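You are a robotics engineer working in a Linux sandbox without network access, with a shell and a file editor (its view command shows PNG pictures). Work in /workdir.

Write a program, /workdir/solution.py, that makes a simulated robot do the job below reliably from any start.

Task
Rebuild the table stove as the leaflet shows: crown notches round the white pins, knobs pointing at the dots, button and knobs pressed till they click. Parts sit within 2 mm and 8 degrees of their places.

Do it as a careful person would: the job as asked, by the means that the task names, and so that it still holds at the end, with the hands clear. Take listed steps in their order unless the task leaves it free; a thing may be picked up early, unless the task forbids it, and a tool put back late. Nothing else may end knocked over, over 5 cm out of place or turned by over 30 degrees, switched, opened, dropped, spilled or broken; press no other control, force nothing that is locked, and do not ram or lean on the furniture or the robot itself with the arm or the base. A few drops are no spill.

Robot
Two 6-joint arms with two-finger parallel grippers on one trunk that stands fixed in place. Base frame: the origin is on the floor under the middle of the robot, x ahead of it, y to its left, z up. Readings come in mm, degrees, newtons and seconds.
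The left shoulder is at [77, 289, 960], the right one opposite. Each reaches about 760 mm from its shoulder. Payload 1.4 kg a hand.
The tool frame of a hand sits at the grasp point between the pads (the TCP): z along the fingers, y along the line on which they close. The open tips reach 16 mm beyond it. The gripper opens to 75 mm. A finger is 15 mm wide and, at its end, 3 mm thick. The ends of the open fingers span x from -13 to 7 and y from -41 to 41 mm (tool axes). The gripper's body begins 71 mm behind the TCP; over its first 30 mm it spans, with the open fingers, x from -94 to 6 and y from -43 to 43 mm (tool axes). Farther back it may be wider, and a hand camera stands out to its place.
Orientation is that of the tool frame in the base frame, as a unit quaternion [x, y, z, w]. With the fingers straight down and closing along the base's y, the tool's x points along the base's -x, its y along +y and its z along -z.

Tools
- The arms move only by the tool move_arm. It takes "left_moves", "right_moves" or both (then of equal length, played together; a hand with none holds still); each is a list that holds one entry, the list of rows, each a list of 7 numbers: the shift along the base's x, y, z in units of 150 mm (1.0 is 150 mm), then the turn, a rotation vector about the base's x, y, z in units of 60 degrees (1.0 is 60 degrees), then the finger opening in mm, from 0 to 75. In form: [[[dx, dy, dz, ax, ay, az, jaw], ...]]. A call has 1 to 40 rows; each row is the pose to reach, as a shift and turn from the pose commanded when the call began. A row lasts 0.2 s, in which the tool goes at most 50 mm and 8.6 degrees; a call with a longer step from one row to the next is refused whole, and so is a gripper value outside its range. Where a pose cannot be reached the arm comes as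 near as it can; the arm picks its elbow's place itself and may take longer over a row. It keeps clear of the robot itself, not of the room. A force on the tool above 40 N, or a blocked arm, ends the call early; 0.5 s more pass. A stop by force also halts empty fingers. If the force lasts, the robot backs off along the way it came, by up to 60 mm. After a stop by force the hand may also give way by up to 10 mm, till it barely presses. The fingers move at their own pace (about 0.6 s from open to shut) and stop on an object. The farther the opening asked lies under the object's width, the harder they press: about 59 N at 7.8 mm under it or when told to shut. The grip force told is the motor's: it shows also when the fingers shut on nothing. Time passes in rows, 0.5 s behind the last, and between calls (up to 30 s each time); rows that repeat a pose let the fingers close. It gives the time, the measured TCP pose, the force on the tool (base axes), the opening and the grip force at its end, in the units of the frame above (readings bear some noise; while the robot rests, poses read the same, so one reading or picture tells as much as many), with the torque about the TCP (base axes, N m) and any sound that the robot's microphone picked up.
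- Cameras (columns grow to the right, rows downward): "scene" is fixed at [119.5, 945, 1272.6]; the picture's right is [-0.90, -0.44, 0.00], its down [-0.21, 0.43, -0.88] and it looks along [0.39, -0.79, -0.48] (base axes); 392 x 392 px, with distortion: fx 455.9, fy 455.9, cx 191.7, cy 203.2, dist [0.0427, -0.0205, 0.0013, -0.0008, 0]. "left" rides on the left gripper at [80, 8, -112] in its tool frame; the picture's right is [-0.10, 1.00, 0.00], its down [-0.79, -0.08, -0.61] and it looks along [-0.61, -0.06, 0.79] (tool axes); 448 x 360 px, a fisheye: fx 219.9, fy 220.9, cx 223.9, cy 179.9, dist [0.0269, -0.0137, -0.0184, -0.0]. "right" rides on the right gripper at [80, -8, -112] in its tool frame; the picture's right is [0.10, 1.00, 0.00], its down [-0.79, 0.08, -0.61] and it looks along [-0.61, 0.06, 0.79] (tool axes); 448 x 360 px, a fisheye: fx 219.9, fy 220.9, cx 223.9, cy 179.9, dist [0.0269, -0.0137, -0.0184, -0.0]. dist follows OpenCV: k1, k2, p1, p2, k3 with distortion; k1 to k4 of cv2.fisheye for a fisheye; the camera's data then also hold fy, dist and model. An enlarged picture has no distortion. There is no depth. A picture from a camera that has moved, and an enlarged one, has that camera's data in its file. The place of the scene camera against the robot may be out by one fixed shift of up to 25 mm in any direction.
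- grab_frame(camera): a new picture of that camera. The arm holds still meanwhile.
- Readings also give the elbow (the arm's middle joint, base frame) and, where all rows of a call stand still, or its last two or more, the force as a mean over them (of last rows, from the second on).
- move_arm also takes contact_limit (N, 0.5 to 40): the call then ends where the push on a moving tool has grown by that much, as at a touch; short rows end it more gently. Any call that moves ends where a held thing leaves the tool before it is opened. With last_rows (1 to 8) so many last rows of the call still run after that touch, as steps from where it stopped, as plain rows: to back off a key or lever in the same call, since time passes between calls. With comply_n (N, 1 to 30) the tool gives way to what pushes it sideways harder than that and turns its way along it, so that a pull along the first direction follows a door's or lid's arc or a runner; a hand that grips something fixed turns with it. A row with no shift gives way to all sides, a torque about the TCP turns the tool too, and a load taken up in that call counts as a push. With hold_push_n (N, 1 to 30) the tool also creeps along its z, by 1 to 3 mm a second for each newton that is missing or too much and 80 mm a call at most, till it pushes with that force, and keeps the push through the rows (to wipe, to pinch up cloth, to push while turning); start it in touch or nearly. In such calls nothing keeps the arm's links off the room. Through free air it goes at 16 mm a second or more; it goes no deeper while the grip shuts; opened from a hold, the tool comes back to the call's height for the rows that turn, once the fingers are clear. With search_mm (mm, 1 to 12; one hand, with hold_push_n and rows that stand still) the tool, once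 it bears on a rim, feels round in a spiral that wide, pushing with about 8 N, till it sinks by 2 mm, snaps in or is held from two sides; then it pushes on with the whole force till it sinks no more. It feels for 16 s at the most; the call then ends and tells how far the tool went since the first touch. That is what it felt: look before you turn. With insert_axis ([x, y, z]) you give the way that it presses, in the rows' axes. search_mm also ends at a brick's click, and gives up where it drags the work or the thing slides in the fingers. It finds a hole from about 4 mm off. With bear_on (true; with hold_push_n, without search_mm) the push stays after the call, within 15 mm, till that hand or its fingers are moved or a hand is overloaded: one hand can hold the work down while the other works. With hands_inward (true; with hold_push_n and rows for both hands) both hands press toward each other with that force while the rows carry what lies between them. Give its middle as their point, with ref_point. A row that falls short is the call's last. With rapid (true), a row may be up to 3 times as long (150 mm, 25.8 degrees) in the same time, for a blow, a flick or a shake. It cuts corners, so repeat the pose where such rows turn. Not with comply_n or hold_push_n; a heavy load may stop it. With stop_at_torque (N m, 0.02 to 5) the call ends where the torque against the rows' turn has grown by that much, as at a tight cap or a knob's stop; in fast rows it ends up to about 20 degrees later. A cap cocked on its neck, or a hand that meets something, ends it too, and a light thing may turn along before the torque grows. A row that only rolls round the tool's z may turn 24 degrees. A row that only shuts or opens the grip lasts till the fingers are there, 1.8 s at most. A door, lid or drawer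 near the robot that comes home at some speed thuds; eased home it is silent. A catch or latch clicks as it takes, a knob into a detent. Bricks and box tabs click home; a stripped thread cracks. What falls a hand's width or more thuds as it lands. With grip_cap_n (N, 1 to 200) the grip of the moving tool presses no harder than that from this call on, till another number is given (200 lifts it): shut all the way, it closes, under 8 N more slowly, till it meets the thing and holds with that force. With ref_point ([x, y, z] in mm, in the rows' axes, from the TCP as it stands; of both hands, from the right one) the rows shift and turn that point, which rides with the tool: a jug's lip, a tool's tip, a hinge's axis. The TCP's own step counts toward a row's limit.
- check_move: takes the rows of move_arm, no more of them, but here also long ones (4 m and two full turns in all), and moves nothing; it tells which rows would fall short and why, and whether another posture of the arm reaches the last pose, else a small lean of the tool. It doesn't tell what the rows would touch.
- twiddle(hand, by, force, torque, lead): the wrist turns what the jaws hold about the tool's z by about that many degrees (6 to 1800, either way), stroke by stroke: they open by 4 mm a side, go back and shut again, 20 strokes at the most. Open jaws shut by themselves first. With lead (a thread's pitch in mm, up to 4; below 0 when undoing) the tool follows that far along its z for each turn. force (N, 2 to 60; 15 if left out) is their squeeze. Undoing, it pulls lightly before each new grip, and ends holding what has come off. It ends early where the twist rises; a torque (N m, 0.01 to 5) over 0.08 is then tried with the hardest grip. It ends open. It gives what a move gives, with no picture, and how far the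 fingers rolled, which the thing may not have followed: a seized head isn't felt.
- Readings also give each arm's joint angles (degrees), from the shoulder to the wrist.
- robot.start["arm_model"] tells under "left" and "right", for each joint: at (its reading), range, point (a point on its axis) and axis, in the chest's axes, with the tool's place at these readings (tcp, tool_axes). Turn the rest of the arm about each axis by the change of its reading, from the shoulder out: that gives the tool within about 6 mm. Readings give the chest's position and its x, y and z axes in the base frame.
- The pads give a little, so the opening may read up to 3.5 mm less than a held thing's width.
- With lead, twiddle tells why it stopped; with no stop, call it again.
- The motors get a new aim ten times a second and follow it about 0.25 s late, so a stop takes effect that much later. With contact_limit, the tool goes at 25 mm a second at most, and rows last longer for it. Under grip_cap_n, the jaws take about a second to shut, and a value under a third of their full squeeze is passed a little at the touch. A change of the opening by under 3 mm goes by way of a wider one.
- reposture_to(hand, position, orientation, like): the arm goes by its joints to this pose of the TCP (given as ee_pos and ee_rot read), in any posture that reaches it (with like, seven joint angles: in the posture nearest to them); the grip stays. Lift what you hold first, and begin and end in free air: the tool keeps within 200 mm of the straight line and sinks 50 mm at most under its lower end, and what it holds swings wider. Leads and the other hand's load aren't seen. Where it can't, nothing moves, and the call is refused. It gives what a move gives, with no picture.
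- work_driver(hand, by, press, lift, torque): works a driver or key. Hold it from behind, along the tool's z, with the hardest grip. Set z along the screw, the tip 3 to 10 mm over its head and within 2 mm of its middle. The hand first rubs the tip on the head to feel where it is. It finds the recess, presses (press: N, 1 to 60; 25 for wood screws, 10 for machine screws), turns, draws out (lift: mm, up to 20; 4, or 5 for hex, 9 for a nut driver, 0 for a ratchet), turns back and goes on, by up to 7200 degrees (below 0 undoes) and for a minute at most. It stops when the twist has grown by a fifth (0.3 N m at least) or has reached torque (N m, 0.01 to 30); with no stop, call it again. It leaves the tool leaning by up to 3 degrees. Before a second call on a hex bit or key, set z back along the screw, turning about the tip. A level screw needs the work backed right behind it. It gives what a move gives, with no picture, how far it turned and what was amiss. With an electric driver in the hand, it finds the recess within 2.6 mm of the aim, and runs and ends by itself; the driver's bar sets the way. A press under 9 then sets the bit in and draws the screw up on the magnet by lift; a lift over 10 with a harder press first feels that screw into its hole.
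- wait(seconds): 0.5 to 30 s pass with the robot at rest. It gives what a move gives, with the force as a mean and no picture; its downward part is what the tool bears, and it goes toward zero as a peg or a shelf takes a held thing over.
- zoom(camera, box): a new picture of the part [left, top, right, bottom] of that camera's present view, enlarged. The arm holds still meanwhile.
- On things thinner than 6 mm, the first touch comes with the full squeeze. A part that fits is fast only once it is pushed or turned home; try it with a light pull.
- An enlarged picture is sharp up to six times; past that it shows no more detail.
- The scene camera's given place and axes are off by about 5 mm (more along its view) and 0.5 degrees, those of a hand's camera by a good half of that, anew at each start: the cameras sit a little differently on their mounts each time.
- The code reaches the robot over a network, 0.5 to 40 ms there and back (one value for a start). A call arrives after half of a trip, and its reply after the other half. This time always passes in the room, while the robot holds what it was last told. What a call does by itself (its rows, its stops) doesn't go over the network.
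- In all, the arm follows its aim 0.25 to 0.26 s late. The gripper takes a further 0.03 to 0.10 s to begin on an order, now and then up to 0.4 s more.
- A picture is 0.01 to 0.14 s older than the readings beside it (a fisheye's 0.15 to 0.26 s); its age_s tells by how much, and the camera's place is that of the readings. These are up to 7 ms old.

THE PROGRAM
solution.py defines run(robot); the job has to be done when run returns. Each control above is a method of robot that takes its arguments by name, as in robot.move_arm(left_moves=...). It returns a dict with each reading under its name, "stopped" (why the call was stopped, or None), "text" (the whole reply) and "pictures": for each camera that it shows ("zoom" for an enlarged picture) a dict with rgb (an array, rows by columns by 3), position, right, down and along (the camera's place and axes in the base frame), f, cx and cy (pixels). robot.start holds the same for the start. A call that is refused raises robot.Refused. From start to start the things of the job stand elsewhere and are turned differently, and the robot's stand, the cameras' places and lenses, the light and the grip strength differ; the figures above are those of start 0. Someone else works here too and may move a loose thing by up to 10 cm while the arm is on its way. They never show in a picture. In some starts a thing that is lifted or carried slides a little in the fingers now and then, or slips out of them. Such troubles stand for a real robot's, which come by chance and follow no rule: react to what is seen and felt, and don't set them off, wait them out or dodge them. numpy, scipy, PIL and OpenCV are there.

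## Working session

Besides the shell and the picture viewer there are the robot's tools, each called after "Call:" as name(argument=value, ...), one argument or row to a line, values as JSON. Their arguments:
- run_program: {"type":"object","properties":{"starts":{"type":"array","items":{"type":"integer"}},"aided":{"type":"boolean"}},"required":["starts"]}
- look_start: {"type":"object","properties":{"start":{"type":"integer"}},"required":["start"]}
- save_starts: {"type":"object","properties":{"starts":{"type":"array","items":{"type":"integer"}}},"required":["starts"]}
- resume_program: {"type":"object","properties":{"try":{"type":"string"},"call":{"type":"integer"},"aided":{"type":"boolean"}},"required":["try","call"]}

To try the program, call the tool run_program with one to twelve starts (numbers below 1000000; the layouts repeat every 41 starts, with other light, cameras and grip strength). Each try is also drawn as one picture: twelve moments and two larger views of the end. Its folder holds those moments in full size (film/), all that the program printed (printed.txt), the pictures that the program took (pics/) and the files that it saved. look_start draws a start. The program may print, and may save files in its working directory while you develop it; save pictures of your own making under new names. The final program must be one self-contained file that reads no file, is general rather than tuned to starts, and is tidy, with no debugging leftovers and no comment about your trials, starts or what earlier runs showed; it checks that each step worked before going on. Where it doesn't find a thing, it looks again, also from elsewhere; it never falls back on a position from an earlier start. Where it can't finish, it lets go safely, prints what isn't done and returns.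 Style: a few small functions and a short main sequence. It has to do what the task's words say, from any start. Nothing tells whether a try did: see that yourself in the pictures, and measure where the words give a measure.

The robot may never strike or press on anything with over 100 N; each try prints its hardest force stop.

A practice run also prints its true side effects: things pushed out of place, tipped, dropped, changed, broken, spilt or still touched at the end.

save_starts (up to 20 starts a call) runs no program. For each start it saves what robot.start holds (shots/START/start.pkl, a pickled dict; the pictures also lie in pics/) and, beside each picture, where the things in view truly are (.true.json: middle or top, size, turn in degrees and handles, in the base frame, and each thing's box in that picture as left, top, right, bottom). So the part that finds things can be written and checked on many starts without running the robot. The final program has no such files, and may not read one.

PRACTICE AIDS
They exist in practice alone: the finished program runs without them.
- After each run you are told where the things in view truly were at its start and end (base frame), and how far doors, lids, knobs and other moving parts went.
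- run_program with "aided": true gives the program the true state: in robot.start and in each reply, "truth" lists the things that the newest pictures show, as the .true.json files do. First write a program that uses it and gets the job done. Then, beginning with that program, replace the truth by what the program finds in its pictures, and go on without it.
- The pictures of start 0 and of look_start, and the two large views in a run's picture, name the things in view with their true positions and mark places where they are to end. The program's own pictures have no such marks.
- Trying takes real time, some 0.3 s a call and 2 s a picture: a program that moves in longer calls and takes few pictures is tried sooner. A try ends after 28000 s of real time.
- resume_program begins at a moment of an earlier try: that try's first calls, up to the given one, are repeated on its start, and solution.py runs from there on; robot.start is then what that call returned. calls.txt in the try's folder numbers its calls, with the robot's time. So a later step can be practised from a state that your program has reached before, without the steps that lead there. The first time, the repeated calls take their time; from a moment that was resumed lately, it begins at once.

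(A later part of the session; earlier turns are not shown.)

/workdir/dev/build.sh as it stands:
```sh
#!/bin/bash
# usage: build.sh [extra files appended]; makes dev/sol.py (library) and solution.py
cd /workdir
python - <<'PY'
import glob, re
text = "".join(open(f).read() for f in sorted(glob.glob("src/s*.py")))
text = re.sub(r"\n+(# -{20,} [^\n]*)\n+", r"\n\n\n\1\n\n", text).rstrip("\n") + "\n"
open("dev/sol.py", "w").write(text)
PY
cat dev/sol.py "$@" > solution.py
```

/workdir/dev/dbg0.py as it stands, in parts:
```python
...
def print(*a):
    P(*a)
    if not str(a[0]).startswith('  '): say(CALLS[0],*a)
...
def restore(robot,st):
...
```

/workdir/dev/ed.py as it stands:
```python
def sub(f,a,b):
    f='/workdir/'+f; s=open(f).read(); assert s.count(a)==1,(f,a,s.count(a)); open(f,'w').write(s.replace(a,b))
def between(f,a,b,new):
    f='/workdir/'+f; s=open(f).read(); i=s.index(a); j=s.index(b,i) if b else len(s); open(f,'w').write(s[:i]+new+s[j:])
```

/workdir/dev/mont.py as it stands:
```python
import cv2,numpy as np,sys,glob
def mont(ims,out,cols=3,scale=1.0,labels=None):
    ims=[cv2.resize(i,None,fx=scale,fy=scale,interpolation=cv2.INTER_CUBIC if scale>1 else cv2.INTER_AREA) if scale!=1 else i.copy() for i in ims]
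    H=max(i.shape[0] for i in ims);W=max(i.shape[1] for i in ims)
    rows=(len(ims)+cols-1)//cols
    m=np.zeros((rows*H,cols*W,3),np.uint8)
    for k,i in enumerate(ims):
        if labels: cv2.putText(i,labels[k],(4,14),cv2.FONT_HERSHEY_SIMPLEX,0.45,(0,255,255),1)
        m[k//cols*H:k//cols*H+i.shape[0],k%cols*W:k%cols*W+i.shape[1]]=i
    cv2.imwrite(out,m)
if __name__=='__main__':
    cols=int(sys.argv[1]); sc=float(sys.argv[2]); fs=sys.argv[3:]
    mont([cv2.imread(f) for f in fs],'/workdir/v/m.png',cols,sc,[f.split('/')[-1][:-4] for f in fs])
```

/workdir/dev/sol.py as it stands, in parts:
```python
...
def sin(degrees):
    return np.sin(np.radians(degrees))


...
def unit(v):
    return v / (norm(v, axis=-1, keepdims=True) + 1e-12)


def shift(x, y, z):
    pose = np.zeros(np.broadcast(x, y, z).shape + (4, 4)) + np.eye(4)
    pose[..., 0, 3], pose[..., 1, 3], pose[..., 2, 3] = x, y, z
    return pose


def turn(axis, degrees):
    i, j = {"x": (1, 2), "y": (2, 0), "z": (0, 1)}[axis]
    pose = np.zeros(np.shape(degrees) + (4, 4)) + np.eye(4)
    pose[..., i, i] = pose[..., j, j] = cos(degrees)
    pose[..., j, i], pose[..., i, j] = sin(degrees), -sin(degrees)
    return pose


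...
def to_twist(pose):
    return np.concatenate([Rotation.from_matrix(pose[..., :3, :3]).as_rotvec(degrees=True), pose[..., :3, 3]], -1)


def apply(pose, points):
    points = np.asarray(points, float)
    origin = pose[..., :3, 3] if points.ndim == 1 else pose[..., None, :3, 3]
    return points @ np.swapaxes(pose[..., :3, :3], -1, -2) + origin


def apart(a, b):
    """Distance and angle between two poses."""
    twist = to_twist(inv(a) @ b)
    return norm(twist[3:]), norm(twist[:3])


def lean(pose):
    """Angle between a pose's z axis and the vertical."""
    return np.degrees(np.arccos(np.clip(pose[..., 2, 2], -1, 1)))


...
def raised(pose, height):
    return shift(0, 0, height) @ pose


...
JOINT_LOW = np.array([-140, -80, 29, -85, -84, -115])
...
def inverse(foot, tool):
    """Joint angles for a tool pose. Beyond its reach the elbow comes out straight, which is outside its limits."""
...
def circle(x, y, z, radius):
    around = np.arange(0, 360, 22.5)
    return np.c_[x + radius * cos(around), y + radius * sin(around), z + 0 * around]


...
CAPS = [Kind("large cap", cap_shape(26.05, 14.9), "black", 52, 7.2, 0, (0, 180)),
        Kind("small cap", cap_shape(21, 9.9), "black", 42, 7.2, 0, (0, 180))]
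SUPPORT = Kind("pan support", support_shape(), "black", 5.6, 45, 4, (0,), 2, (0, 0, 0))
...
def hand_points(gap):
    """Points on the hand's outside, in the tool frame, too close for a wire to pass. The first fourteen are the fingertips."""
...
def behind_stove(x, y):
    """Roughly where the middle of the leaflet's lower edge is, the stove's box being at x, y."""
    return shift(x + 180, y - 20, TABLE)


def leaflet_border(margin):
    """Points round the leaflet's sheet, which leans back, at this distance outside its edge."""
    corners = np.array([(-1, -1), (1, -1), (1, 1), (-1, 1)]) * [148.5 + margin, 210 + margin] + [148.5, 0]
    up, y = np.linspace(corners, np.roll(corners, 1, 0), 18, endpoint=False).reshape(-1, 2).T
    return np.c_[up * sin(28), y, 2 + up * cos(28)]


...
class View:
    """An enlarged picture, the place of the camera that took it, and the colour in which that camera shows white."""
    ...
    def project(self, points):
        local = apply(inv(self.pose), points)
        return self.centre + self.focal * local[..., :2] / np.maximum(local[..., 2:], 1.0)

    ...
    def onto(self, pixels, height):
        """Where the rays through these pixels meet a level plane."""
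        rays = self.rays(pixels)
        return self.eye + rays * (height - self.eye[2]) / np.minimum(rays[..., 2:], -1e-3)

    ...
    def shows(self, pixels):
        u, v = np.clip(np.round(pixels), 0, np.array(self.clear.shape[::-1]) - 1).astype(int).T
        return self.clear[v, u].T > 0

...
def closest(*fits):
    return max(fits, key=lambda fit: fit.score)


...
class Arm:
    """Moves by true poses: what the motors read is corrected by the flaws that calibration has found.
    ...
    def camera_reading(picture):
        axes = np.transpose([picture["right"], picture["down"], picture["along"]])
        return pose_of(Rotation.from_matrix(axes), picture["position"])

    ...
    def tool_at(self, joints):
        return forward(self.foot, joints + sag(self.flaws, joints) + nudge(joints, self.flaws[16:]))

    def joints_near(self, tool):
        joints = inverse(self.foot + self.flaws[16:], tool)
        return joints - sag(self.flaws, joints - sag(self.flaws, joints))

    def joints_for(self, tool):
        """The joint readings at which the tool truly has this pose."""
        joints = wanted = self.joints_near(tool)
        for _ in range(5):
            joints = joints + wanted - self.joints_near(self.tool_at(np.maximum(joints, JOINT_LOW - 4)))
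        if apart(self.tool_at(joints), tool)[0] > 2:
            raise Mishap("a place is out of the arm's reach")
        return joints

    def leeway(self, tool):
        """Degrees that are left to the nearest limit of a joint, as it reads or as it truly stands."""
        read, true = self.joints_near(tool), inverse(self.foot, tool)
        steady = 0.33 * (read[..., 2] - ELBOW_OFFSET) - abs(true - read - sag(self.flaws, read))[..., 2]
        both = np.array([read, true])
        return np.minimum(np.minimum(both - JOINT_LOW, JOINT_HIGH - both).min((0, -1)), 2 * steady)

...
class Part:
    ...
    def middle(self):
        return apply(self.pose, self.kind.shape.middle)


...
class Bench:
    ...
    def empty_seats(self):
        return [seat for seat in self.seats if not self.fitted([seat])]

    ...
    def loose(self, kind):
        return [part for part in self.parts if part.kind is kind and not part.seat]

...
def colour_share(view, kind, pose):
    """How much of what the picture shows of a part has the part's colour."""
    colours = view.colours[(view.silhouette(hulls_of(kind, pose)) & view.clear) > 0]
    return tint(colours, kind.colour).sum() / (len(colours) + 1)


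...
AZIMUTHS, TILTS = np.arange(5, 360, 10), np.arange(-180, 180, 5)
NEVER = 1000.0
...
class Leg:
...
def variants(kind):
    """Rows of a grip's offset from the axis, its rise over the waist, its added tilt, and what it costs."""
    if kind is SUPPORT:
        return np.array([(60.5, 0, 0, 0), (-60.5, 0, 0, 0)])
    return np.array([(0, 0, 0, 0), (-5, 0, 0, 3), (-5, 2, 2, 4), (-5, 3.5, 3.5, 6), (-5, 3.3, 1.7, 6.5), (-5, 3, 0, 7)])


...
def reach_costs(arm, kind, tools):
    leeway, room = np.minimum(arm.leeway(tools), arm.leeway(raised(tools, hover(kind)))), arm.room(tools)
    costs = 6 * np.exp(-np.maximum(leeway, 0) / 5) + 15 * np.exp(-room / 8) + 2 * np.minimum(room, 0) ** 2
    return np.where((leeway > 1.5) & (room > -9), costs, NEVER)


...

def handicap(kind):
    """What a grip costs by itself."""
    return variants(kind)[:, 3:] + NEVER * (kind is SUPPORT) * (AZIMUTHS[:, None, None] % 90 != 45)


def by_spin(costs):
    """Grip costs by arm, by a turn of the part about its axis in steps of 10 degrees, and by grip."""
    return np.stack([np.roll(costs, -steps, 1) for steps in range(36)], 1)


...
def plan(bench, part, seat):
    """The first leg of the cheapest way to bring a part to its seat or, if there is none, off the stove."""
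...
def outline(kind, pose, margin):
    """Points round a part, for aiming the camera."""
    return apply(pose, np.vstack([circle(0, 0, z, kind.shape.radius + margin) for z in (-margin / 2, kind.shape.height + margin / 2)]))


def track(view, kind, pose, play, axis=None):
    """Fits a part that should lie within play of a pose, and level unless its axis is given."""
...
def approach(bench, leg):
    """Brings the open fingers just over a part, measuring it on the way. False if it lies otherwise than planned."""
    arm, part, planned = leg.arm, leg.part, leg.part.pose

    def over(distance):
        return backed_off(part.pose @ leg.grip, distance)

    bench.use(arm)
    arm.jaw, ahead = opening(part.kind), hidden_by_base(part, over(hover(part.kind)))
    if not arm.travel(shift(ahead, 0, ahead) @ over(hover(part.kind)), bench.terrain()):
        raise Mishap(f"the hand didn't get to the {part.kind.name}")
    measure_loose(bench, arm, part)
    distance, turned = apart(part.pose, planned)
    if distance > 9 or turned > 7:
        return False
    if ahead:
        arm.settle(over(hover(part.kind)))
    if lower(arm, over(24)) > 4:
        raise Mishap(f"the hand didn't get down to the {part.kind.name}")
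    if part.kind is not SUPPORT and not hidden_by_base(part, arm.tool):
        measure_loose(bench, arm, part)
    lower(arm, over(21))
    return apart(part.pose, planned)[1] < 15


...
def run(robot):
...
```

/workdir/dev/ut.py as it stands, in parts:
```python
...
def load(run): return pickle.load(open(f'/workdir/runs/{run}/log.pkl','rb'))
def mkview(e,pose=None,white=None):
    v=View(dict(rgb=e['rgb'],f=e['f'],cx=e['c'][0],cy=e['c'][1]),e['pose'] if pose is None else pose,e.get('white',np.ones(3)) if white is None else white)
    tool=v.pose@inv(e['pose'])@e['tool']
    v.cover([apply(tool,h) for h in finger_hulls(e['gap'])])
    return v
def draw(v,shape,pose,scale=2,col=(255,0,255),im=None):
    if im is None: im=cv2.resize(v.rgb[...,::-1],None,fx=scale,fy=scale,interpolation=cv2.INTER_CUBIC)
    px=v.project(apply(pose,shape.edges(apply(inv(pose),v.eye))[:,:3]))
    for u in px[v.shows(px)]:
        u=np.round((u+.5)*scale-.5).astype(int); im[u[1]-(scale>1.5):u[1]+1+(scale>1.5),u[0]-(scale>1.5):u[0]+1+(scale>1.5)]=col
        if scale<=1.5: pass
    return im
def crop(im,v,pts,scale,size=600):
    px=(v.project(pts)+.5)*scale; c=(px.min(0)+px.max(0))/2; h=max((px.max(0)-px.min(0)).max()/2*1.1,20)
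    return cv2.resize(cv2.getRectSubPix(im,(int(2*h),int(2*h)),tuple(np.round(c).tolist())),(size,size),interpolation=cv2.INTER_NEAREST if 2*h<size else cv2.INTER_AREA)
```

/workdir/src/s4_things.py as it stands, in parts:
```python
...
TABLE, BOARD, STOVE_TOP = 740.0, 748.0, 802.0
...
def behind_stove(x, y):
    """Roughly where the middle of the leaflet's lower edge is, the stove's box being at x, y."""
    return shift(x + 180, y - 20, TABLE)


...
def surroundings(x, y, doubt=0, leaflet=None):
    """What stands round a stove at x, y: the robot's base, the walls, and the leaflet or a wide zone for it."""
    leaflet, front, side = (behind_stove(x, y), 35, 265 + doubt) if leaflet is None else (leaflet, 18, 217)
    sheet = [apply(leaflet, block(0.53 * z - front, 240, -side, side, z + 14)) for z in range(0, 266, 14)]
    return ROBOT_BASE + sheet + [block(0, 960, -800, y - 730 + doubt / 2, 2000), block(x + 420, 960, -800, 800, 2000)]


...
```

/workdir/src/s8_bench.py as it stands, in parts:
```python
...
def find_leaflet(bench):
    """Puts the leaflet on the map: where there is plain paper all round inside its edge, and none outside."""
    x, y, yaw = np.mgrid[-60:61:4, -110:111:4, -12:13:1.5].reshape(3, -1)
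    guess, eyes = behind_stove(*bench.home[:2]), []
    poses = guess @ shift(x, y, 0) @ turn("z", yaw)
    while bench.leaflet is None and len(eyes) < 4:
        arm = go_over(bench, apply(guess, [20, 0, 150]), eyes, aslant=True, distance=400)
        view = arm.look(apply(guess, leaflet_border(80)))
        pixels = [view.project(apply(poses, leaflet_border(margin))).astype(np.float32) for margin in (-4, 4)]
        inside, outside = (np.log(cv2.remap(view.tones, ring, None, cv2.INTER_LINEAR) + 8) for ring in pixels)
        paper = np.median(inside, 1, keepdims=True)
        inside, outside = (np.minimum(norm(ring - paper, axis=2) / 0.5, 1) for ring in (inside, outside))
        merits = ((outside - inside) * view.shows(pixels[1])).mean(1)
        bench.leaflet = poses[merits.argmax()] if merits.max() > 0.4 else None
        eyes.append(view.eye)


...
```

```bash
cd /workdir/dev && cat > t91.py <<'EOF'
from ut import *
ims=[];lab=[]
x, y, yaw = np.mgrid[-60:61:4, -110:111:4, -12:13:1.5].reshape(3, -1)
for f in sorted(glob.glob('/workdir/runs/039_start*/log.pkl')):
    L=pickle.load(open(f,'rb')); s=f.split('start')[1].split('/')[0]
    lf=[t for e in L for t in (e.get('truth') or []) if t['name']=='stove leaflet'][0]
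    st=[e for e in L if e['kind']=='state'][0]
    true=shift(*lf['centre'][:2],740)@turn('z',lf['yaw']+90)@shift(-92,0,0); guess=behind_stove(*st['home'][:2]); poses = guess @ shift(x, y, 0) @ turn("z", yaw)
    out=[]
    for e in L[-3:]:
        view=mkview(e); t=time.time()
        pixels = [view.project(apply(poses, leaflet_border(margin))).astype(np.float32) for margin in (-4, 4)]
        inside, outside = (np.log(cv2.remap(view.tones, ring, None, cv2.INTER_LINEAR) + 8) for ring in pixels)
        paper = np.median(inside, 1, keepdims=True)
        inside, outside = (np.minimum(norm(ring - paper, axis=2) / 0.5, 1) for ring in (inside, outside))
        merits = ((outside - inside) * view.shows(pixels[1])).mean(1)
        p=poses[merits.argmax()]; far=norm((poses-true)[:,:2,3],axis=1)>20
        out.append('%.2f/%.2f %s'%(merits.max(),merits[far].max(),to_twist(inv(true)@p)[2:5].round()))
        im=view.rgb[...,::-1].copy()
        for u in view.project(apply(p,leaflet_border(0))): cv2.circle(im,tuple(np.clip(u,-999,999).astype(int).tolist()),2,(255,0,255),-1)
        ims.append(im); lab.append(s+e['side'][0])
    print(s,to_twist(inv(guess)@true)[2:5].round(),*out,'%.1fs'%(time.time()-t),sep=' | ')
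mont(ims,'/workdir/v/m.png',6,0.55,lab)
EOF
python t91.py
```

```text
18 | [-8.  5. 73.] | 0.52/0.34 [ 0.  8. -6.] | 0.51/0.36 [ 2. 11. -2.] | 0.67/0.36 [ 0.  7. -2.] | 0.5s
19 | [  1.  32. -60.] | 0.59/0.39 [ 1.  4. -2.] | 0.72/0.38 [ 1.  4. -2.] | 0.56/0.40 [ 1.  0. -2.] | 0.5s
205 | [ -3.  24. -17.] | 0.66/0.45 [-0.  3.  7.] | 0.63/0.44 [-0.  3.  7.] | 0.56/0.34 [-0.  8.  4.] | 0.4s
23 | [ -5.  55. -35.] | 0.62/0.37 [0. 1. 5.] | 0.48/0.30 [ 0. -3.  5.] | 0.54/0.34 [-1.  0.  9.] | 0.5s
252 | [  1.  12. -41.] | 0.58/0.33 [-1.  4.  2.] | 0.56/0.35 [-1.  5.  6.] | 0.57/0.33 [-1.  4. -2.] | 0.5s
30 | [-9. 26. 25.] | 0.58/0.34 [-2. 10.  2.] | 0.64/0.36 [-0.  6.  5.] | 0.68/0.41 [-0.  6.  5.] | 0.5s
31 | [-1. -6. 26.] | 0.55/0.34 [1. 6. 4.] | 0.50/0.41 [ 1. 14. -0.] | 0.56/0.31 [ 1.  6. -0.] | 0.5s
36 | [-1. 18. 45.] | 0.53/0.37 [-1.  6.  9.] | 0.59/0.40 [-1.  6.  9.] | 0.26/0.23 [ 1. -2.  5.] | 0.5s
```

View /workdir/v/m.png

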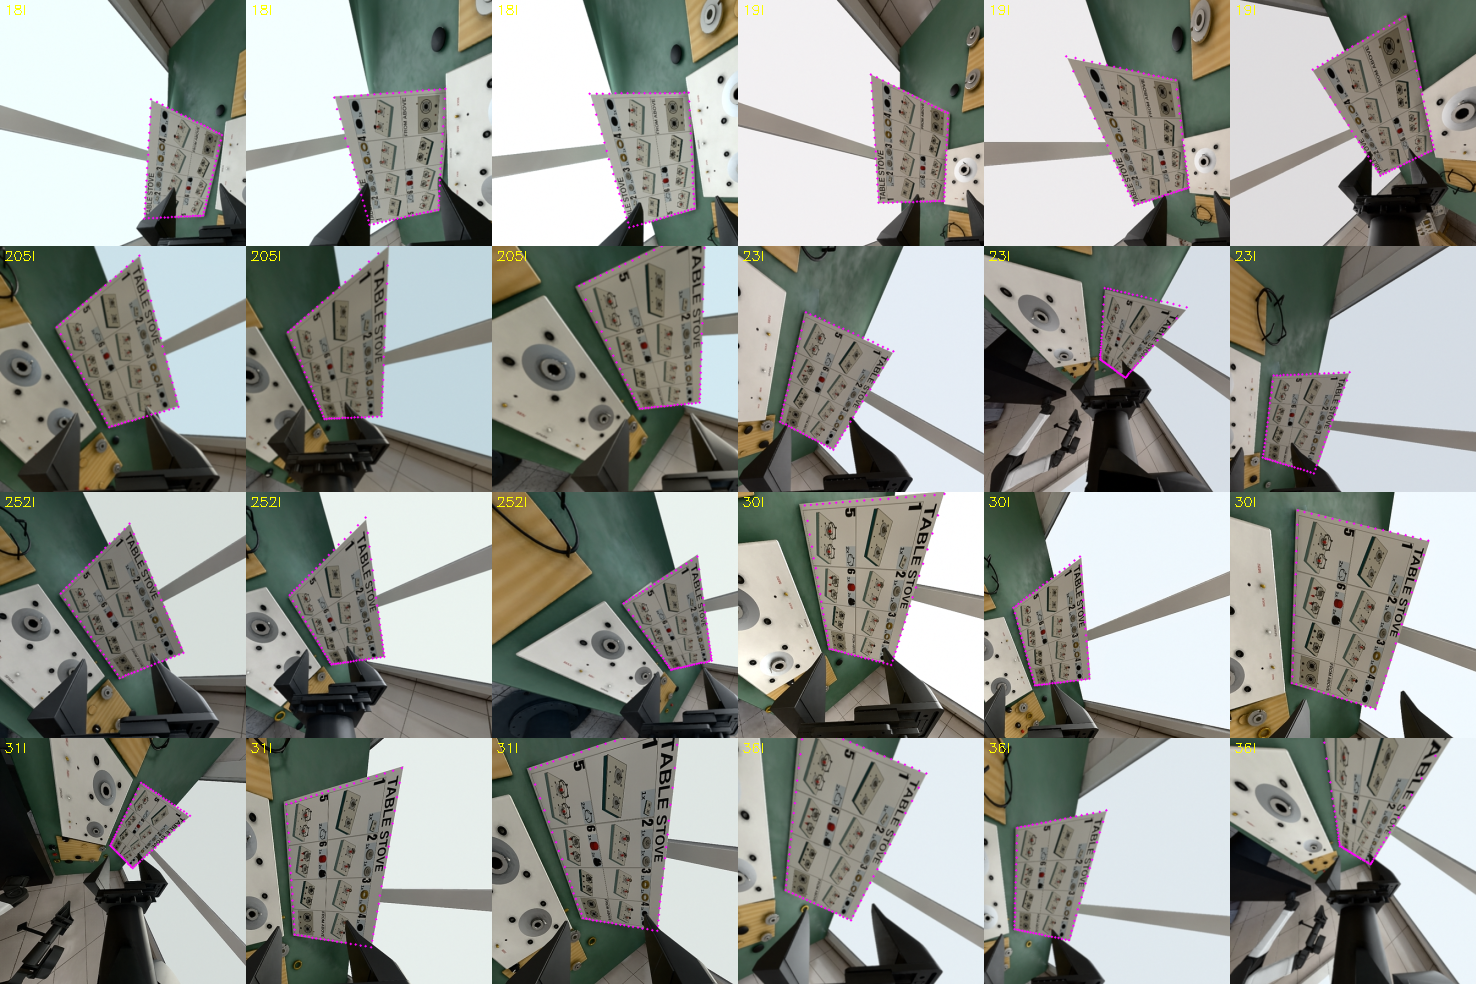

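```bash
cd /workdir/dev && python - <<'EOF'
from ed import *
sub('src/s4_things.py','shift(x + 180, y - 20, TABLE)','shift(x + 195, y - 15, TABLE)')
sub('src/s4_things.py','(behind_stove(x, y), 35, 265 + doubt) if leaflet is None else (leaflet, 18, 217)','(behind_stove(x, y), 50, 265 + doubt) if leaflet is None else (leaflet, 22, 218)')
sub('src/s8_bench.py','merits.max() > 0.4 else None','merits.max() > 0.45 else None')
EOF
cd ..; dev/build.sh dev/dbg0.py; cd dev; cat > t92.py <<'EOF'
from ut import *
exec(open('dbg0.py').read().split("def restore")[1].split("@wrap")[0].join(["def restore",""]))
L=load('038_start36'); b=restore(None,[e for e in L if e['kind']=='state'][-1]); arm=b.arms[1]
M=pickle.load(open('/workdir/runs/038_start36/moves.pkl','rb'))
print(arm.flaws)
for m in M[-10:]:
    arm.reading=m['reading']; print(m['stack'][-2:],inverse(arm.foot,m['cmd']),arm.joints,inverse(arm.foot,arm.tool)[2].round(1),m['tool'][:3,3],m['F'])
for h in (0,20,55):
    tool=raised(arm.tool,h); joints = wanted = arm.joints_near(tool); print('h',h,wanted,arm.leeway(tool))
    for _ in range(5):
        joints = joints + wanted - arm.joints_near(arm.tool_at(np.maximum(joints, JOINT_LOW - 4))); print('   ',joints,np.array(apart(arm.tool_at(joints), tool)))
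EOF
python t92.py
```

```text
[ 0.39 -1.04 -0.81 -1.72 -1.18  0.07  0.1   0.12  0.72 -0.25  0.11  0.26  0.06  2.49 -1.32  1.59 -3.58 -0.41 -3.71]
['travel', '<genexpr>'] [ 79.29  62.63  13.76  74.92 -29.16  41.68] [ 79.33  62.68  13.76  75.14 -29.11  41.72] 58.4 [ 248.13  408.37 1061.61] [0.4 1.  0.9]
['travel', '<genexpr>'] [  9.26  74.26  34.73  26.29  28.62 -24.57] [  9.24  74.17  35.03  26.14  28.49 -24.41] 39.7 [ 698.37 -130.32  813.39] [1.1 0.8 0. ]
['lower', 'slide'] [  9.31  81.35  28.75  25.5   28.57 -24.62] [  9.31  80.61  29.96  24.91  28.47 -24.51] 35.7 [ 703.18 -128.84  777.91] [-1.2 -0.2  0.7]
['lower', 'slide'] [  9.33  82.23  27.2   26.36  28.68 -24.59] [  9.36  82.56  26.25  27.27  28.52 -24.4 ] 33.7 [ 702.55 -128.11  775.32] [ 2.3  1.1 -0.5]
['lower', 'slide'] [  9.3   81.17  29.34  24.86  28.74 -24.67] [  9.33  81.23  28.9   25.22  28.46 -24.46] 35.0 [ 704.07 -128.46  777.29] [-0.7 -1.1  0.4]
['lower', 'slide'] [  9.31  81.37  29.    25.33  28.86 -24.69] [  9.34  80.66  30.62  24.35  28.52 -24.46] 36.1 [ 702.25 -128.54  774.33] [ 1.  -0.1  0. ]
['lower', 'slide'] [  9.39  83.1   25.81  26.83  28.72 -24.64] [  9.43  81.92  27.93  25.59  28.39 -24.42] 34.4 [ 704.06 -127.47  775.17] [-0.3 -0.4 -0.1]
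['lower', 'slide'] [  9.46  86.08  24.82  25.04  28.8  -24.57] [  9.51  84.78  27.38  23.36  28.43 -24.34] 33.8 [ 703.6  -126.37  751.8 ] [-0.7  0.4 -0.6]
['pick', 'set_jaw'] [  9.46  86.08  24.82  25.04  28.8  -24.57] [  9.47  85.64  25.56  24.34  28.57 -24.33] 33.0 [ 704.11 -126.42  752.07] [-3.4 -0.4  0.8]
['let_go', 'set_jaw'] [  9.46  86.08  24.82  25.04  28.8  -24.57] [  9.47  86.13  24.65  25.26  28.55 -24.27] 32.7 [ 702.65 -126.65  750.46] [ 1.1  0.1 -0.9]
h 0 [  9.47  84.79  27.39  23.87  28.55 -24.27] -1.9625289236213277
    [  9.47  85.53  25.89  24.63  28.55 -24.27] [0.3 0. ]
    [  9.47  85.8   25.33  24.91  28.55 -24.27] [0.15 0.  ]
    [  9.47  85.94  25.05  25.06  28.55 -24.27] [0.08 0.  ]
    [  9.47  86.01  24.9   25.14  28.55 -24.27] [0.05 0.  ]
    [  9.47  86.02  24.77  25.15  28.55 -24.27] [0.76 0.1 ]
h 20 [  9.47  82.4   27.72  25.93  28.55 -24.27] -1.9460540739740129
    [  9.47  83.14  26.21  26.7   28.55 -24.27] [0.31 0.  ]
    [  9.47  83.41  25.65  26.98  28.55 -24.27] [0.15 0.  ]
    [  9.47  83.54  25.38  27.12  28.55 -24.27] [0.08 0.  ]
    [  9.47  83.61  25.24  27.2   28.55 -24.27] [0.05 0.  ]
    [  9.47  83.65  25.15  27.24  28.55 -24.27] [0.03 0.  ]
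h 55 [  9.47  80.09  24.45  31.51  28.55 -24.27] -6.994551347675878
    [  9.47  81.56  20.88  33.04  28.55 -24.27] [3.64 0.55]
    [  9.47  81.5   17.44  32.98  28.55 -24.27] [26.61  4.06]
    [  9.47  81.5   14.    32.98  28.55 -24.27] [876.63   7.46]
    [  9.47  81.5   10.55  32.98  28.55 -24.27] [523.86  10.87]
    [  9.47  81.5    7.11  32.98  28.55 -24.27] [336.21  14.29]
```

```bash
cd /workdir/dev && python - <<'EOF'
from ut import *
foot=np.array([60,-300,960.])
for s,lo,hi in ((0,103,115),(0,123,130),(18,108,119),(37,112,122)):
    print(s)
    for m in pickle.load(open(f'/workdir/runs/038_start{s}/moves.pkl','rb')):
        if lo<=m['call']<=hi: print(' ',m['call'],m['stack'][-3],'cmd-read',(m['cmd']-m['reading'])[:3,3].round(1),'tool',m['tool'][:3,3].round(1),'j',inverse(foot,m['reading'])[1:4].round(1),'F',m['F'],'cam low %.0f'%(apply(m['tool'],hand_points(50)[14:])[:,2].min()),m['stopped'] or '')
EOF
```

```text
0
  104 approach cmd-read [ 0.4 -0.2 -1.9] tool [ 734.6 -174.4  783.5] j [76.9 38.9 11.9] F [0.9 0.2 0.7] cam low 777 
  105 approach cmd-read [ 1.  -0.5 -0.1] tool [ 734.1 -172.7  779.1] j [77.3 39.1 11.3] F [-6.  -1.6  1.1] cam low 772 
  106 approach cmd-read [-0.1 -1.4 -1.5] tool [ 735.9 -172.1  782.1] j [77.6 37.9 11.9] F [-3.5 -1.5  0.5] cam low 775 
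  107 approach cmd-read [ 0.1 -1.1 -1.1] tool [ 734.5 -173.3  780.3] j [77.5 38.3 12. ] F [-2.8 -0.8  0.4] cam low 774 
  109 approach cmd-read [ 1.6 -0.2  1.9] tool [ 733.4 -175.2  775.6] j [77.  40.6  9.9] F [ 1.6 -0.1  0.2] cam low 769 
  110 approach cmd-read [-0.1 -0.1  0.3] tool [ 736.5 -174.2  780.2] j [77.2 39.5 10.1] F [0.6 1.2 0.3] cam low 772 
  111 pick cmd-read [ 0.7  0.7 -1.4] tool [ 734.  -174.9  759.3] j [78.6 41.6  6.6] F [0.  0.1 0.7] cam low 751 
  112 pick cmd-read [ 0.3 -0.1 -1.6] tool [ 735.1 -173.3  757.8] j [79.8 39.1  8.2] F [-2.4 -0.8  0.3] cam low 750 
  113 pick cmd-read [1.6 0.4 2.4] tool [ 733.5 -174.6  753.6] j [79.8 40.2  7.4] F [ 2.2 -0.3  0.3] cam low 746 
  114 pick cmd-read [-0.2 -0.2 -0.2] tool [ 736.6 -173.6  760.2] j [79.7 39.1  7.9] F [-2.6 -1.6  0.5] cam low 751 
  115 rebuild cmd-read [-0.2 -0.2 -0.3] tool [ 736.6 -173.6  760.3] j [79.7 39.1  7.9] F [-1.2 -0.3  0.6] cam low 751 
0
  124 approach cmd-read [-0.1  0.6 -1.6] tool [ 736.6 -176.   775.5] j [78.8 36.8 12.2] F [ 3.7  1.  -0.3] cam low 769 
  125 approach cmd-read [ 0.8 -0.1  1. ] tool [ 734.7 -174.9  774.2] j [78.5 37.3 12.3] F [-0.7 -0.5  0.7] cam low 769 
  126 approach cmd-read [-0.  -0.5 -1.4] tool [ 736.6 -175.1  779.3] j [78.6 36.3 13. ] F [-2.1 -0.8 -0.1] cam low 773 
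  127 pick cmd-read [ 0.3 -0.6 -2. ] tool [ 735.4 -175.5  756.5] j [80.8 37.  10.1] F [-2.7 -0.2  0.8] cam low 750 
  129 rebuild cmd-read [-1.5  0.3 -2.2] tool [ 737.2 -176.4  756.6] j [82.3 33.6 12.4] F [-2.8  0.5  0.5] cam low 751 
  130 rebuild cmd-read [2.2 0.9 2.9] tool [ 733.4 -177.   806.5] j [75.7 35.1 18.2] F [ 0.   0.  -1.7] cam low 803 
18
  109 approach cmd-read [ 2.2 -0.3  2. ] tool [695.5 -86.1 774.4] j [73.6 46.2  8.9] F [ 3.7  1.  -0.4] cam low 772 
  110 approach cmd-read [ 1.1 -0.4  0.5] tool [698.3 -85.8 776.8] j [73.6 46.1  8.2] F [-0.6  0.  -0.1] cam low 773 
  111 approach cmd-read [ 1.5 -0.2  2.5] tool [696.8 -86.1 773.4] j [73.5 46.9  7.6] F [-2.1  0.1 -1.1] cam low 770 
  112 approach cmd-read [-0.2 -1.  -0.9] tool [699.  -85.  778.6] j [73.5 46.   8.1] F [-3.8 -2.2  0.1] cam low 774 
  113 pick cmd-read [ 0.4 -0.2 -3.9] tool [696.6 -86.5 757.4] j [75.5 46.6  6. ] F [-3.7 -0.8  5.3] cam low 754 
  114 pick cmd-read [ 0.7 -0.2 -4.9] tool [696.9 -85.8 755.4] j [76.2 45.5  6.7] F [-4.5 -1.2  7.3] cam low 753 
  115 pick cmd-read [ 0.8  0.8 -5.4] tool [697.1 -86.8 754.8] j [76.2 45.6  6.6] F [-5.  -1.4  9.7] cam low 752 
  116 pick cmd-read [ 0.8  2.3 -5.9] tool [697.1 -87.3 754.9] j [75.9 46.3  5.8] F [ 0.1  1.  13.3] cam low 752 
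  118 rebuild cmd-read [ 0.7  2.2 -6.3] tool [697.2 -87.2 755.3] j [76.1 45.8  6.4] F [-0.5  1.3 12.5] cam low 752 
  119 rebuild cmd-read [2.5 0.6 4.1] tool [695.3 -85.6 800. ] j [70.4 46.9 10.9] F [-0.8 -0.6 -2.5] cam low 796 
37
  112 approach cmd-read [0.  0.4 0. ] tool [ 742.  -277.   787.8] j [77.  36.5 15.7] F [-1.4 -0.6 -0.8] cam low 786 
  114 approach cmd-read [-1.6  0.8 -1.4] tool [ 744.7 -277.5  787.9] j [78.3 33.8 16.9] F [-4.  -0.7  1. ] cam low 786 
  115 approach cmd-read [0.8 0.6 2.9] tool [ 740.8 -276.7  782.4] j [77.7 36.  16. ] F [ 3.9 -0.1 -0.9] cam low 782 
  116 approach cmd-read [-0.   0.8  1.8] tool [ 744.1 -277.1  787.9] j [77.4 35.9 15.4] F [-0.5 -0.1 -1. ] cam low 785 
  117 approach cmd-read [-0.4  1.2  1.1] tool [ 743.6 -277.3  787.4] j [77.3 36.1 15.4] F [ 1.6  0.1 -0.8] cam low 784 
  118 pick cmd-read [0.9 0.8 0.2] tool [ 742.  -276.6  766.7] j [78.9 37.6 12.4] F [ 1.2 -0.2 -0.1] cam low 764 
  119 pick cmd-read [ 0.3  0.9 -1.4] tool [ 743.9 -277.1  767.3] j [79.5 36.5 12.7] F [-3.1 -0.3  0.9] cam low 764 
  121 rebuild cmd-read [-0.5  1.3 -1.1] tool [ 744.7 -277.5  767. ] j [80.2 35.  13.6] F [-0.1 -0.6  0.2] cam low 764 
  122 rebuild cmd-read [1.7 0.8 3.3] tool [ 742.4 -277.   817.7] j [75.1 33.3 20.9] F [ 2.5  0.2 -1.1] cam low 816 
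```

```bash
cd /workdir/dev && cp /workdir/dev/clean_037.py sol_037.py && python - <<'EOF'
from ed import *
sub('src/s9a_plan.py','''    return np.array([(0, 0, 0, 0), (-5, 0, 0, 3), (-5, 2, 2, 4), (-5, 3.5, 3.5, 6), (-5, 3.3, 1.7, 6.5), (-5, 3, 0, 7)])
''','''    return np.array([(0, 0, 0, 0), (0, 2, 2, 3), (0, 3.5, 3.5, 5.5),
                     (-5, 0, 0, 3), (-5, 2, 2, 4), (-5, 3.5, 3.5, 6), (-5, 3.3, 1.7, 6.5), (-5, 3, 0, 7)])
''')
between('src/s9a_plan.py','def handicap(','def by_spin','''def handicap(kind):
    """What a grip costs by itself. Fingertips that lean may squeeze a part out."""
    offsets, _, _, costs = variants(kind).T[..., None]
    if kind is SUPPORT:
        return NEVER * (AZIMUTHS[:, None, None] % 90 != 45)
    return costs + 12 * (offsets < 0) * sin(TILTS) ** 2


''')
sub('src/s6_arm.py','''        """The joint readings at which the tool truly has this pose."""
''','''        """The joint readings at which the tool truly has this pose, or one a few mm nearer if the arm is stretched out."""
        nearer = shift(*np.outer(unit(self.foot - tool[:3, 3]) * [1, 1, 0], range(5))) @ tool
        tool = nearer[np.argmax(self.joints_near(nearer)[:, 2] > JOINT_LOW[2] - 1.5)]
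''')
sub('src/s9b_act.py','''    if distance > 9 or turned > 7:
''','''    if distance > (9 if reach_costs(arm, part.kind, over(0)) < NEVER else 2) or turned > 7:
''')
EOF
cd ..; dev/build.sh dev/dbg0.py; cd dev; cat > t93.py <<'EOF'
# old and new plans on logged states
from ut import *
import sol, sol_037 as O
from multiprocessing import Pool
src=open('dbg0.py').read().split("def restore")[1].split("@wrap")[0].join(["def restore",""])
exec(src,sol.__dict__); exec(src,O.__dict__)
def desc(l):
    k=l.part.kind; pin=apply(l.grip,k.pinch)
    return '%s %s c%4.0f tilt %3.0f off %d z %.1f'%(l.way,l.arm.side[0],l.cost,180-lean(l.grip),round(norm(pin[:2])),pin[2])
def one(f):
    L=pickle.load(open(f,'rb')); out=[]
    for st in [e for e in L if e['kind']=='state' and len(e['parts'])==11]:
        r=[]
        for M in (O,sol):
            b=M.restore(None,st); seat=(b.empty_seats() or [None])[0]
            if not seat or seat.kind is M.SUPPORT: break
            r.append(desc(M.plan(b,b.loose(seat.kind)[0],seat)))
        if r: out.append((f.split('start')[1].split('/')[0],seat.kind.name,b.loose(seat.kind)[0].middle.round(),*r))
    return out
if __name__=='__main__':
    R=sum(Pool(4).map(one,[f for a in sys.argv[1:] for f in sorted(glob.glob(f'/workdir/runs/{a}/log.pkl'))]),[])
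    print(len(R),'plans; fingertip old',sum('off 5' in r[3] for r in R),'new',sum('off 5' in r[4] for r in R))
    for r in R:
        if r[3][12:]!=r[4][12:] or 'off 5' in r[4]: print(*r,sep=' | ')
EOF
nproc; time OMP_NUM_THREADS=1 OPENBLAS_NUM_THREADS=1 python t93.py '036_start*' | cut -c1-170
```

```text
2
210 plans; fingertip old 9 new 4
218 | large flame ring | [ 602. -264.  747.] | stop r c  13 tilt  27 off 5 z 9.2 | stop r c  13 tilt  27 off 0 z 9.2
220 | small flame ring | [ 204. -257.  751.] | seat r c   7 tilt  40 off 5 z 7.2 | seat r c   7 tilt  42 off 0 z 9.2
220 | large cap | [ 176. -112.  746.] | seat l c  12 tilt  24 off 5 z 10.7 | seat l c  13 tilt  24 off 5 z 10.7
220 | small cap | [ 236. -320.  745.] | seat r c   8 tilt  18 off 5 z 10.7 | seat r c   9 tilt  18 off 5 z 10.7
220 | small cap | [ 236. -320.  745.] | seat r c   8 tilt  18 off 5 z 10.7 | seat r c   8 tilt  18 off 5 z 10.7
224 | small cap | [ 745. -184.  746.] | stop r c  25 tilt  54 off 5 z 10.7 | stop r c  32 tilt  54 off 5 z 10.7
264 | large crown | [519. -47. 761.] | turn r c  34 tilt 107 off 5 z 17.0 | turn r c  38 tilt 107 off 0 z 17.0
276 | small cap | [706. -77. 739.] | stop r c  17 tilt  50 off 0 z 7.2 | stop r c  23 tilt  52 off 0 z 9.2
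59 | small cap | [707. -76. 746.] | stop r c  21 tilt  50 off 5 z 7.2 | stop r c1010 tilt  50 off 0 z 7.2
63 | large cap | [258. 242. 746.] | seat l c  13 tilt  30 off 5 z 7.2 | seat l c  14 tilt  35 off 0 z 7.2
real	3m53.499s
user	7m0.265s
sys	0m17.542s
```

```bash
cd /workdir && python - <<'EOF'
import glob,json,cv2,numpy as np
def near(run,pt,lim):
    fs=sorted(glob.glob(f'runs/{run}/pics/*_zoom.png')); out=[]
    for i,f in enumerate(fs):
        j=json.load(open(f[:-3]+'json')); d=np.subtract(pt,j['position']); 
        if np.linalg.norm(d)<lim and d@j['along']/np.linalg.norm(d)>0.75:
            im=cv2.resize(cv2.imread(f),(300,300)); cv2.putText(im,'%s:%d d%.0f'%(run[-2:],i,np.linalg.norm(d)),(5,20),0,0.6,(0,0,255),2); out.append(im)
    return out
ims=near('037_start33',(475,-229,746),215)[:9]+near('037_start37',(365,-385,746),215)[-3:]+near('037_start40',(279,32,745),215)[:3]
ims+=[ims[0]*0]*(-len(ims)%5)
cv2.imwrite('v/m.png',np.vstack([np.hstack(ims[k:k+5]) for k in range(0,len(ims),5)]))
EOF
```

```text
(no output)
```

View /workdir/v/m.png

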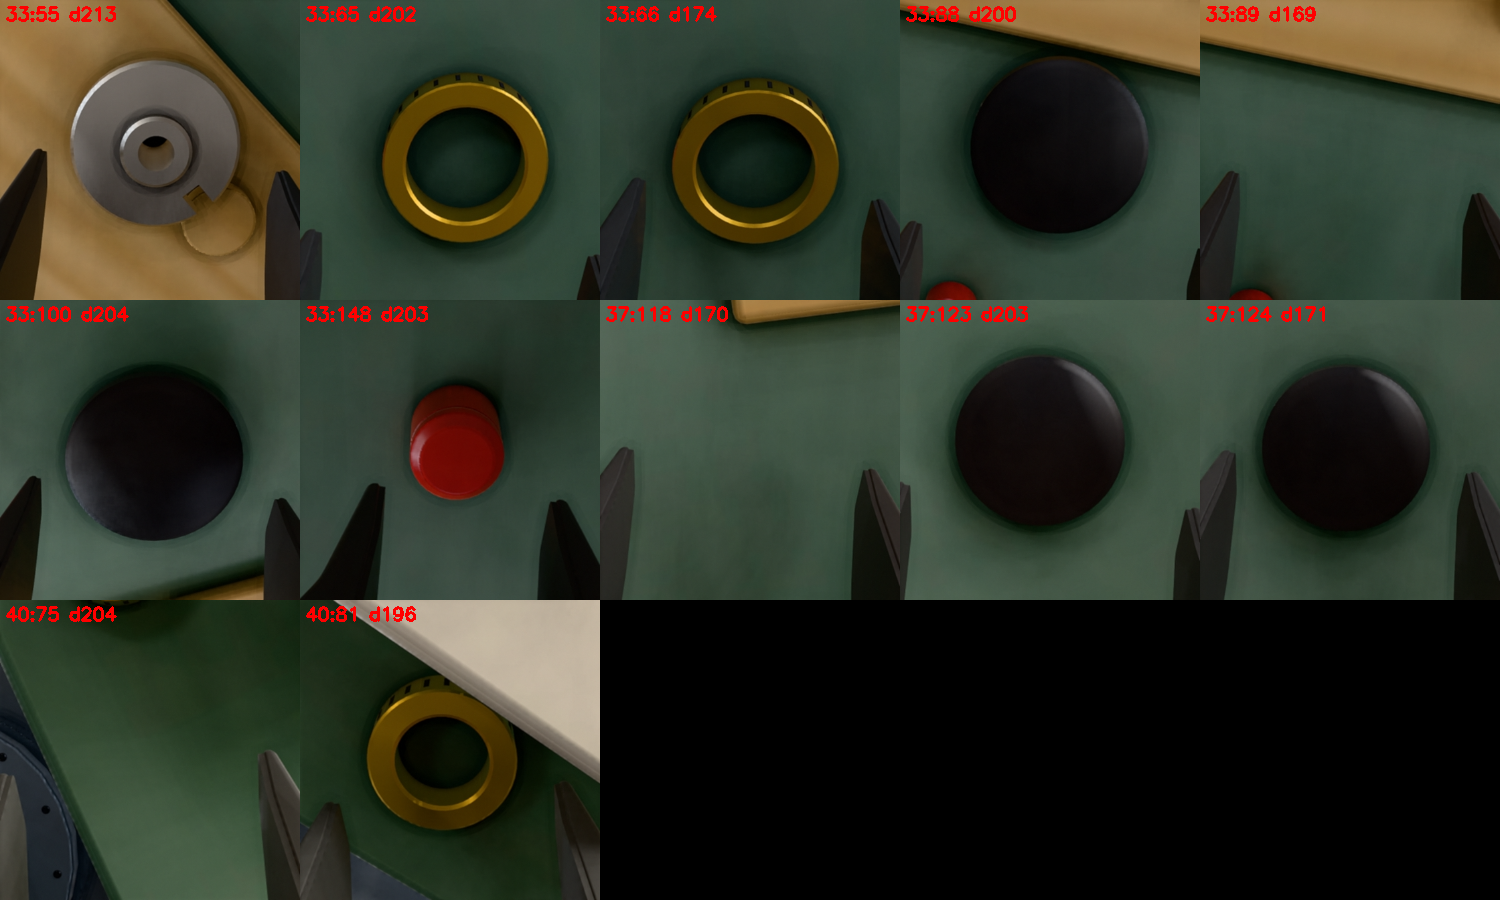

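```bash
cd /workdir && python - <<'EOF'
import glob,json,cv2,numpy as np
fs=sorted(glob.glob('runs/037_start33/pics/*_zoom.png')); ims=[]
for i in range(90,108):
    j=json.load(open(fs[i][:-3]+'json'))
    im=cv2.resize(cv2.imread(fs[i]),(250,250)); cv2.putText(im,'%d %s'%(i,np.round(j['position']).astype(int)),(5,20),0,0.5,(0,0,255),2); ims.append(im)
cv2.imwrite('v/m.png',np.vstack([np.hstack(ims[k:k+6]) for k in range(0,len(ims),6)]))
EOF
```

```text
(no output)
```

View /workdir/v/m.png

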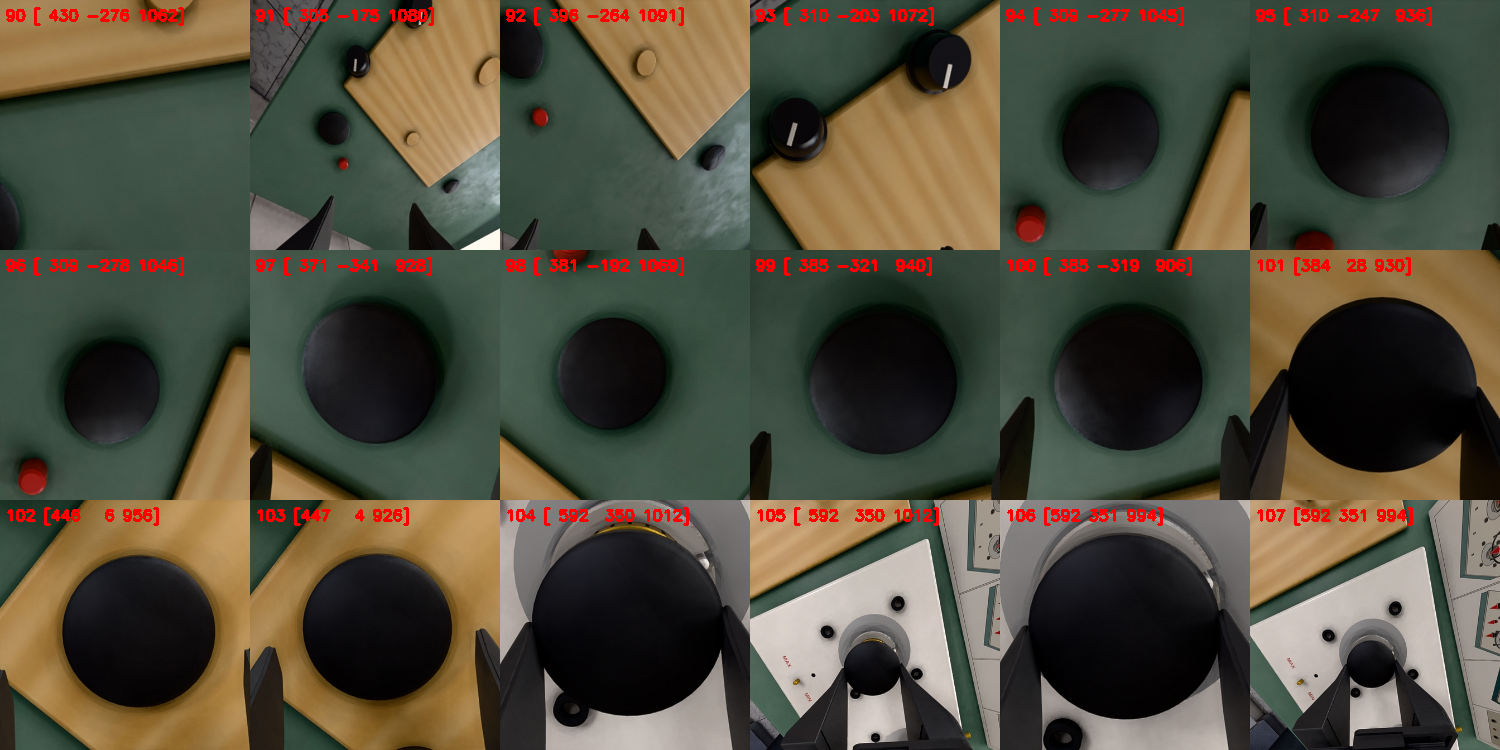

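```bash
cd /workdir/dev && cat > t94.py <<'EOF'
from ut import *
import json
fs=sorted(glob.glob('/workdir/runs/037_start33/pics/*_zoom.png')); ims=[];lab=[]; k=CAPS[0]
for i in (88,94,95,96,97,98,99,100):
    j=json.load(open(fs[i][:-3]+'json')); j['rgb']=cv2.imread(fs[i])[...,::-1].copy()
    v=View(j,Arm.camera_reading(j),np.ones(3))
    m=(v.tones.mean(2)<32).astype(np.uint8); n,l,st,c=cv2.connectedComponentsWithStats(m); c=c[1+st[1:,4].argmax()]
    fits=[track(v,k,shift(*v.onto(c,z)-[0,0,8]),14) for z in (735,742,748,755,762)]
    f=closest(*fits); print(i,[round(g.score,2) for g in fits],f.pose[:3,3],to_twist(f.pose)[:2],'col %.2f'%colour_share(v,k,f.pose))
    v.rgb=(255*(v.rgb/255)**0.6).astype(np.uint8)
    ims.append(crop(draw(v,k.shape,f.pose,3),v,outline(k,f.pose,8),3,360)); lab.append('%d %.2f'%(i,f.score))
mont(ims,'/workdir/v/m.png',4,1,lab)
EOF
python t94.py
```

```text
88 [np.float64(0.7), np.float64(0.7), np.float64(0.7), np.float64(0.7), np.float64(0.7)] [ 471.18 -225.74  741.55] [-0.02  3.49] col 0.99
94 [np.float64(0.58), np.float64(0.59), np.float64(0.6), np.float64(0.59), np.float64(0.61)] [ 375.15 -258.02  753.95] [ -6.22 -15.16] col 0.88
95 [np.float64(0.63), np.float64(0.63), np.float64(0.63), np.float64(0.51), np.float64(0.47)] [ 388.18 -254.53  742.13] [-0.18  3.92] col 0.94
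96 [np.float64(0.61), np.float64(0.59), np.float64(0.62), np.float64(0.61), np.float64(0.6)] [ 377.12 -256.23  741.54] [-0.03 -0.2 ] col 0.96
97 [np.float64(0.53), np.float64(0.5), np.float64(0.5), np.float64(0.49), np.float64(0.43)] [ 387.67 -263.35  734.16] [10.23  1.61] col 0.91
98 [np.float64(0.81), np.float64(0.74), np.float64(0.74), np.float64(0.74), np.float64(0.74)] [ 390.84 -277.34  745.32] [-9.61  0.28] col 0.99
99 [np.float64(0.52), np.float64(0.53), np.float64(0.53), np.float64(0.52), np.float64(0.63)] [ 387.88 -261.97  748.28] [11.37  0.49] col 0.94
100 [np.float64(0.62), np.float64(0.62), np.float64(0.62), np.float64(0.66), np.float64(0.48)] [ 390.31 -260.29  746.4 ] [11.52  2.03] col 0.92
```

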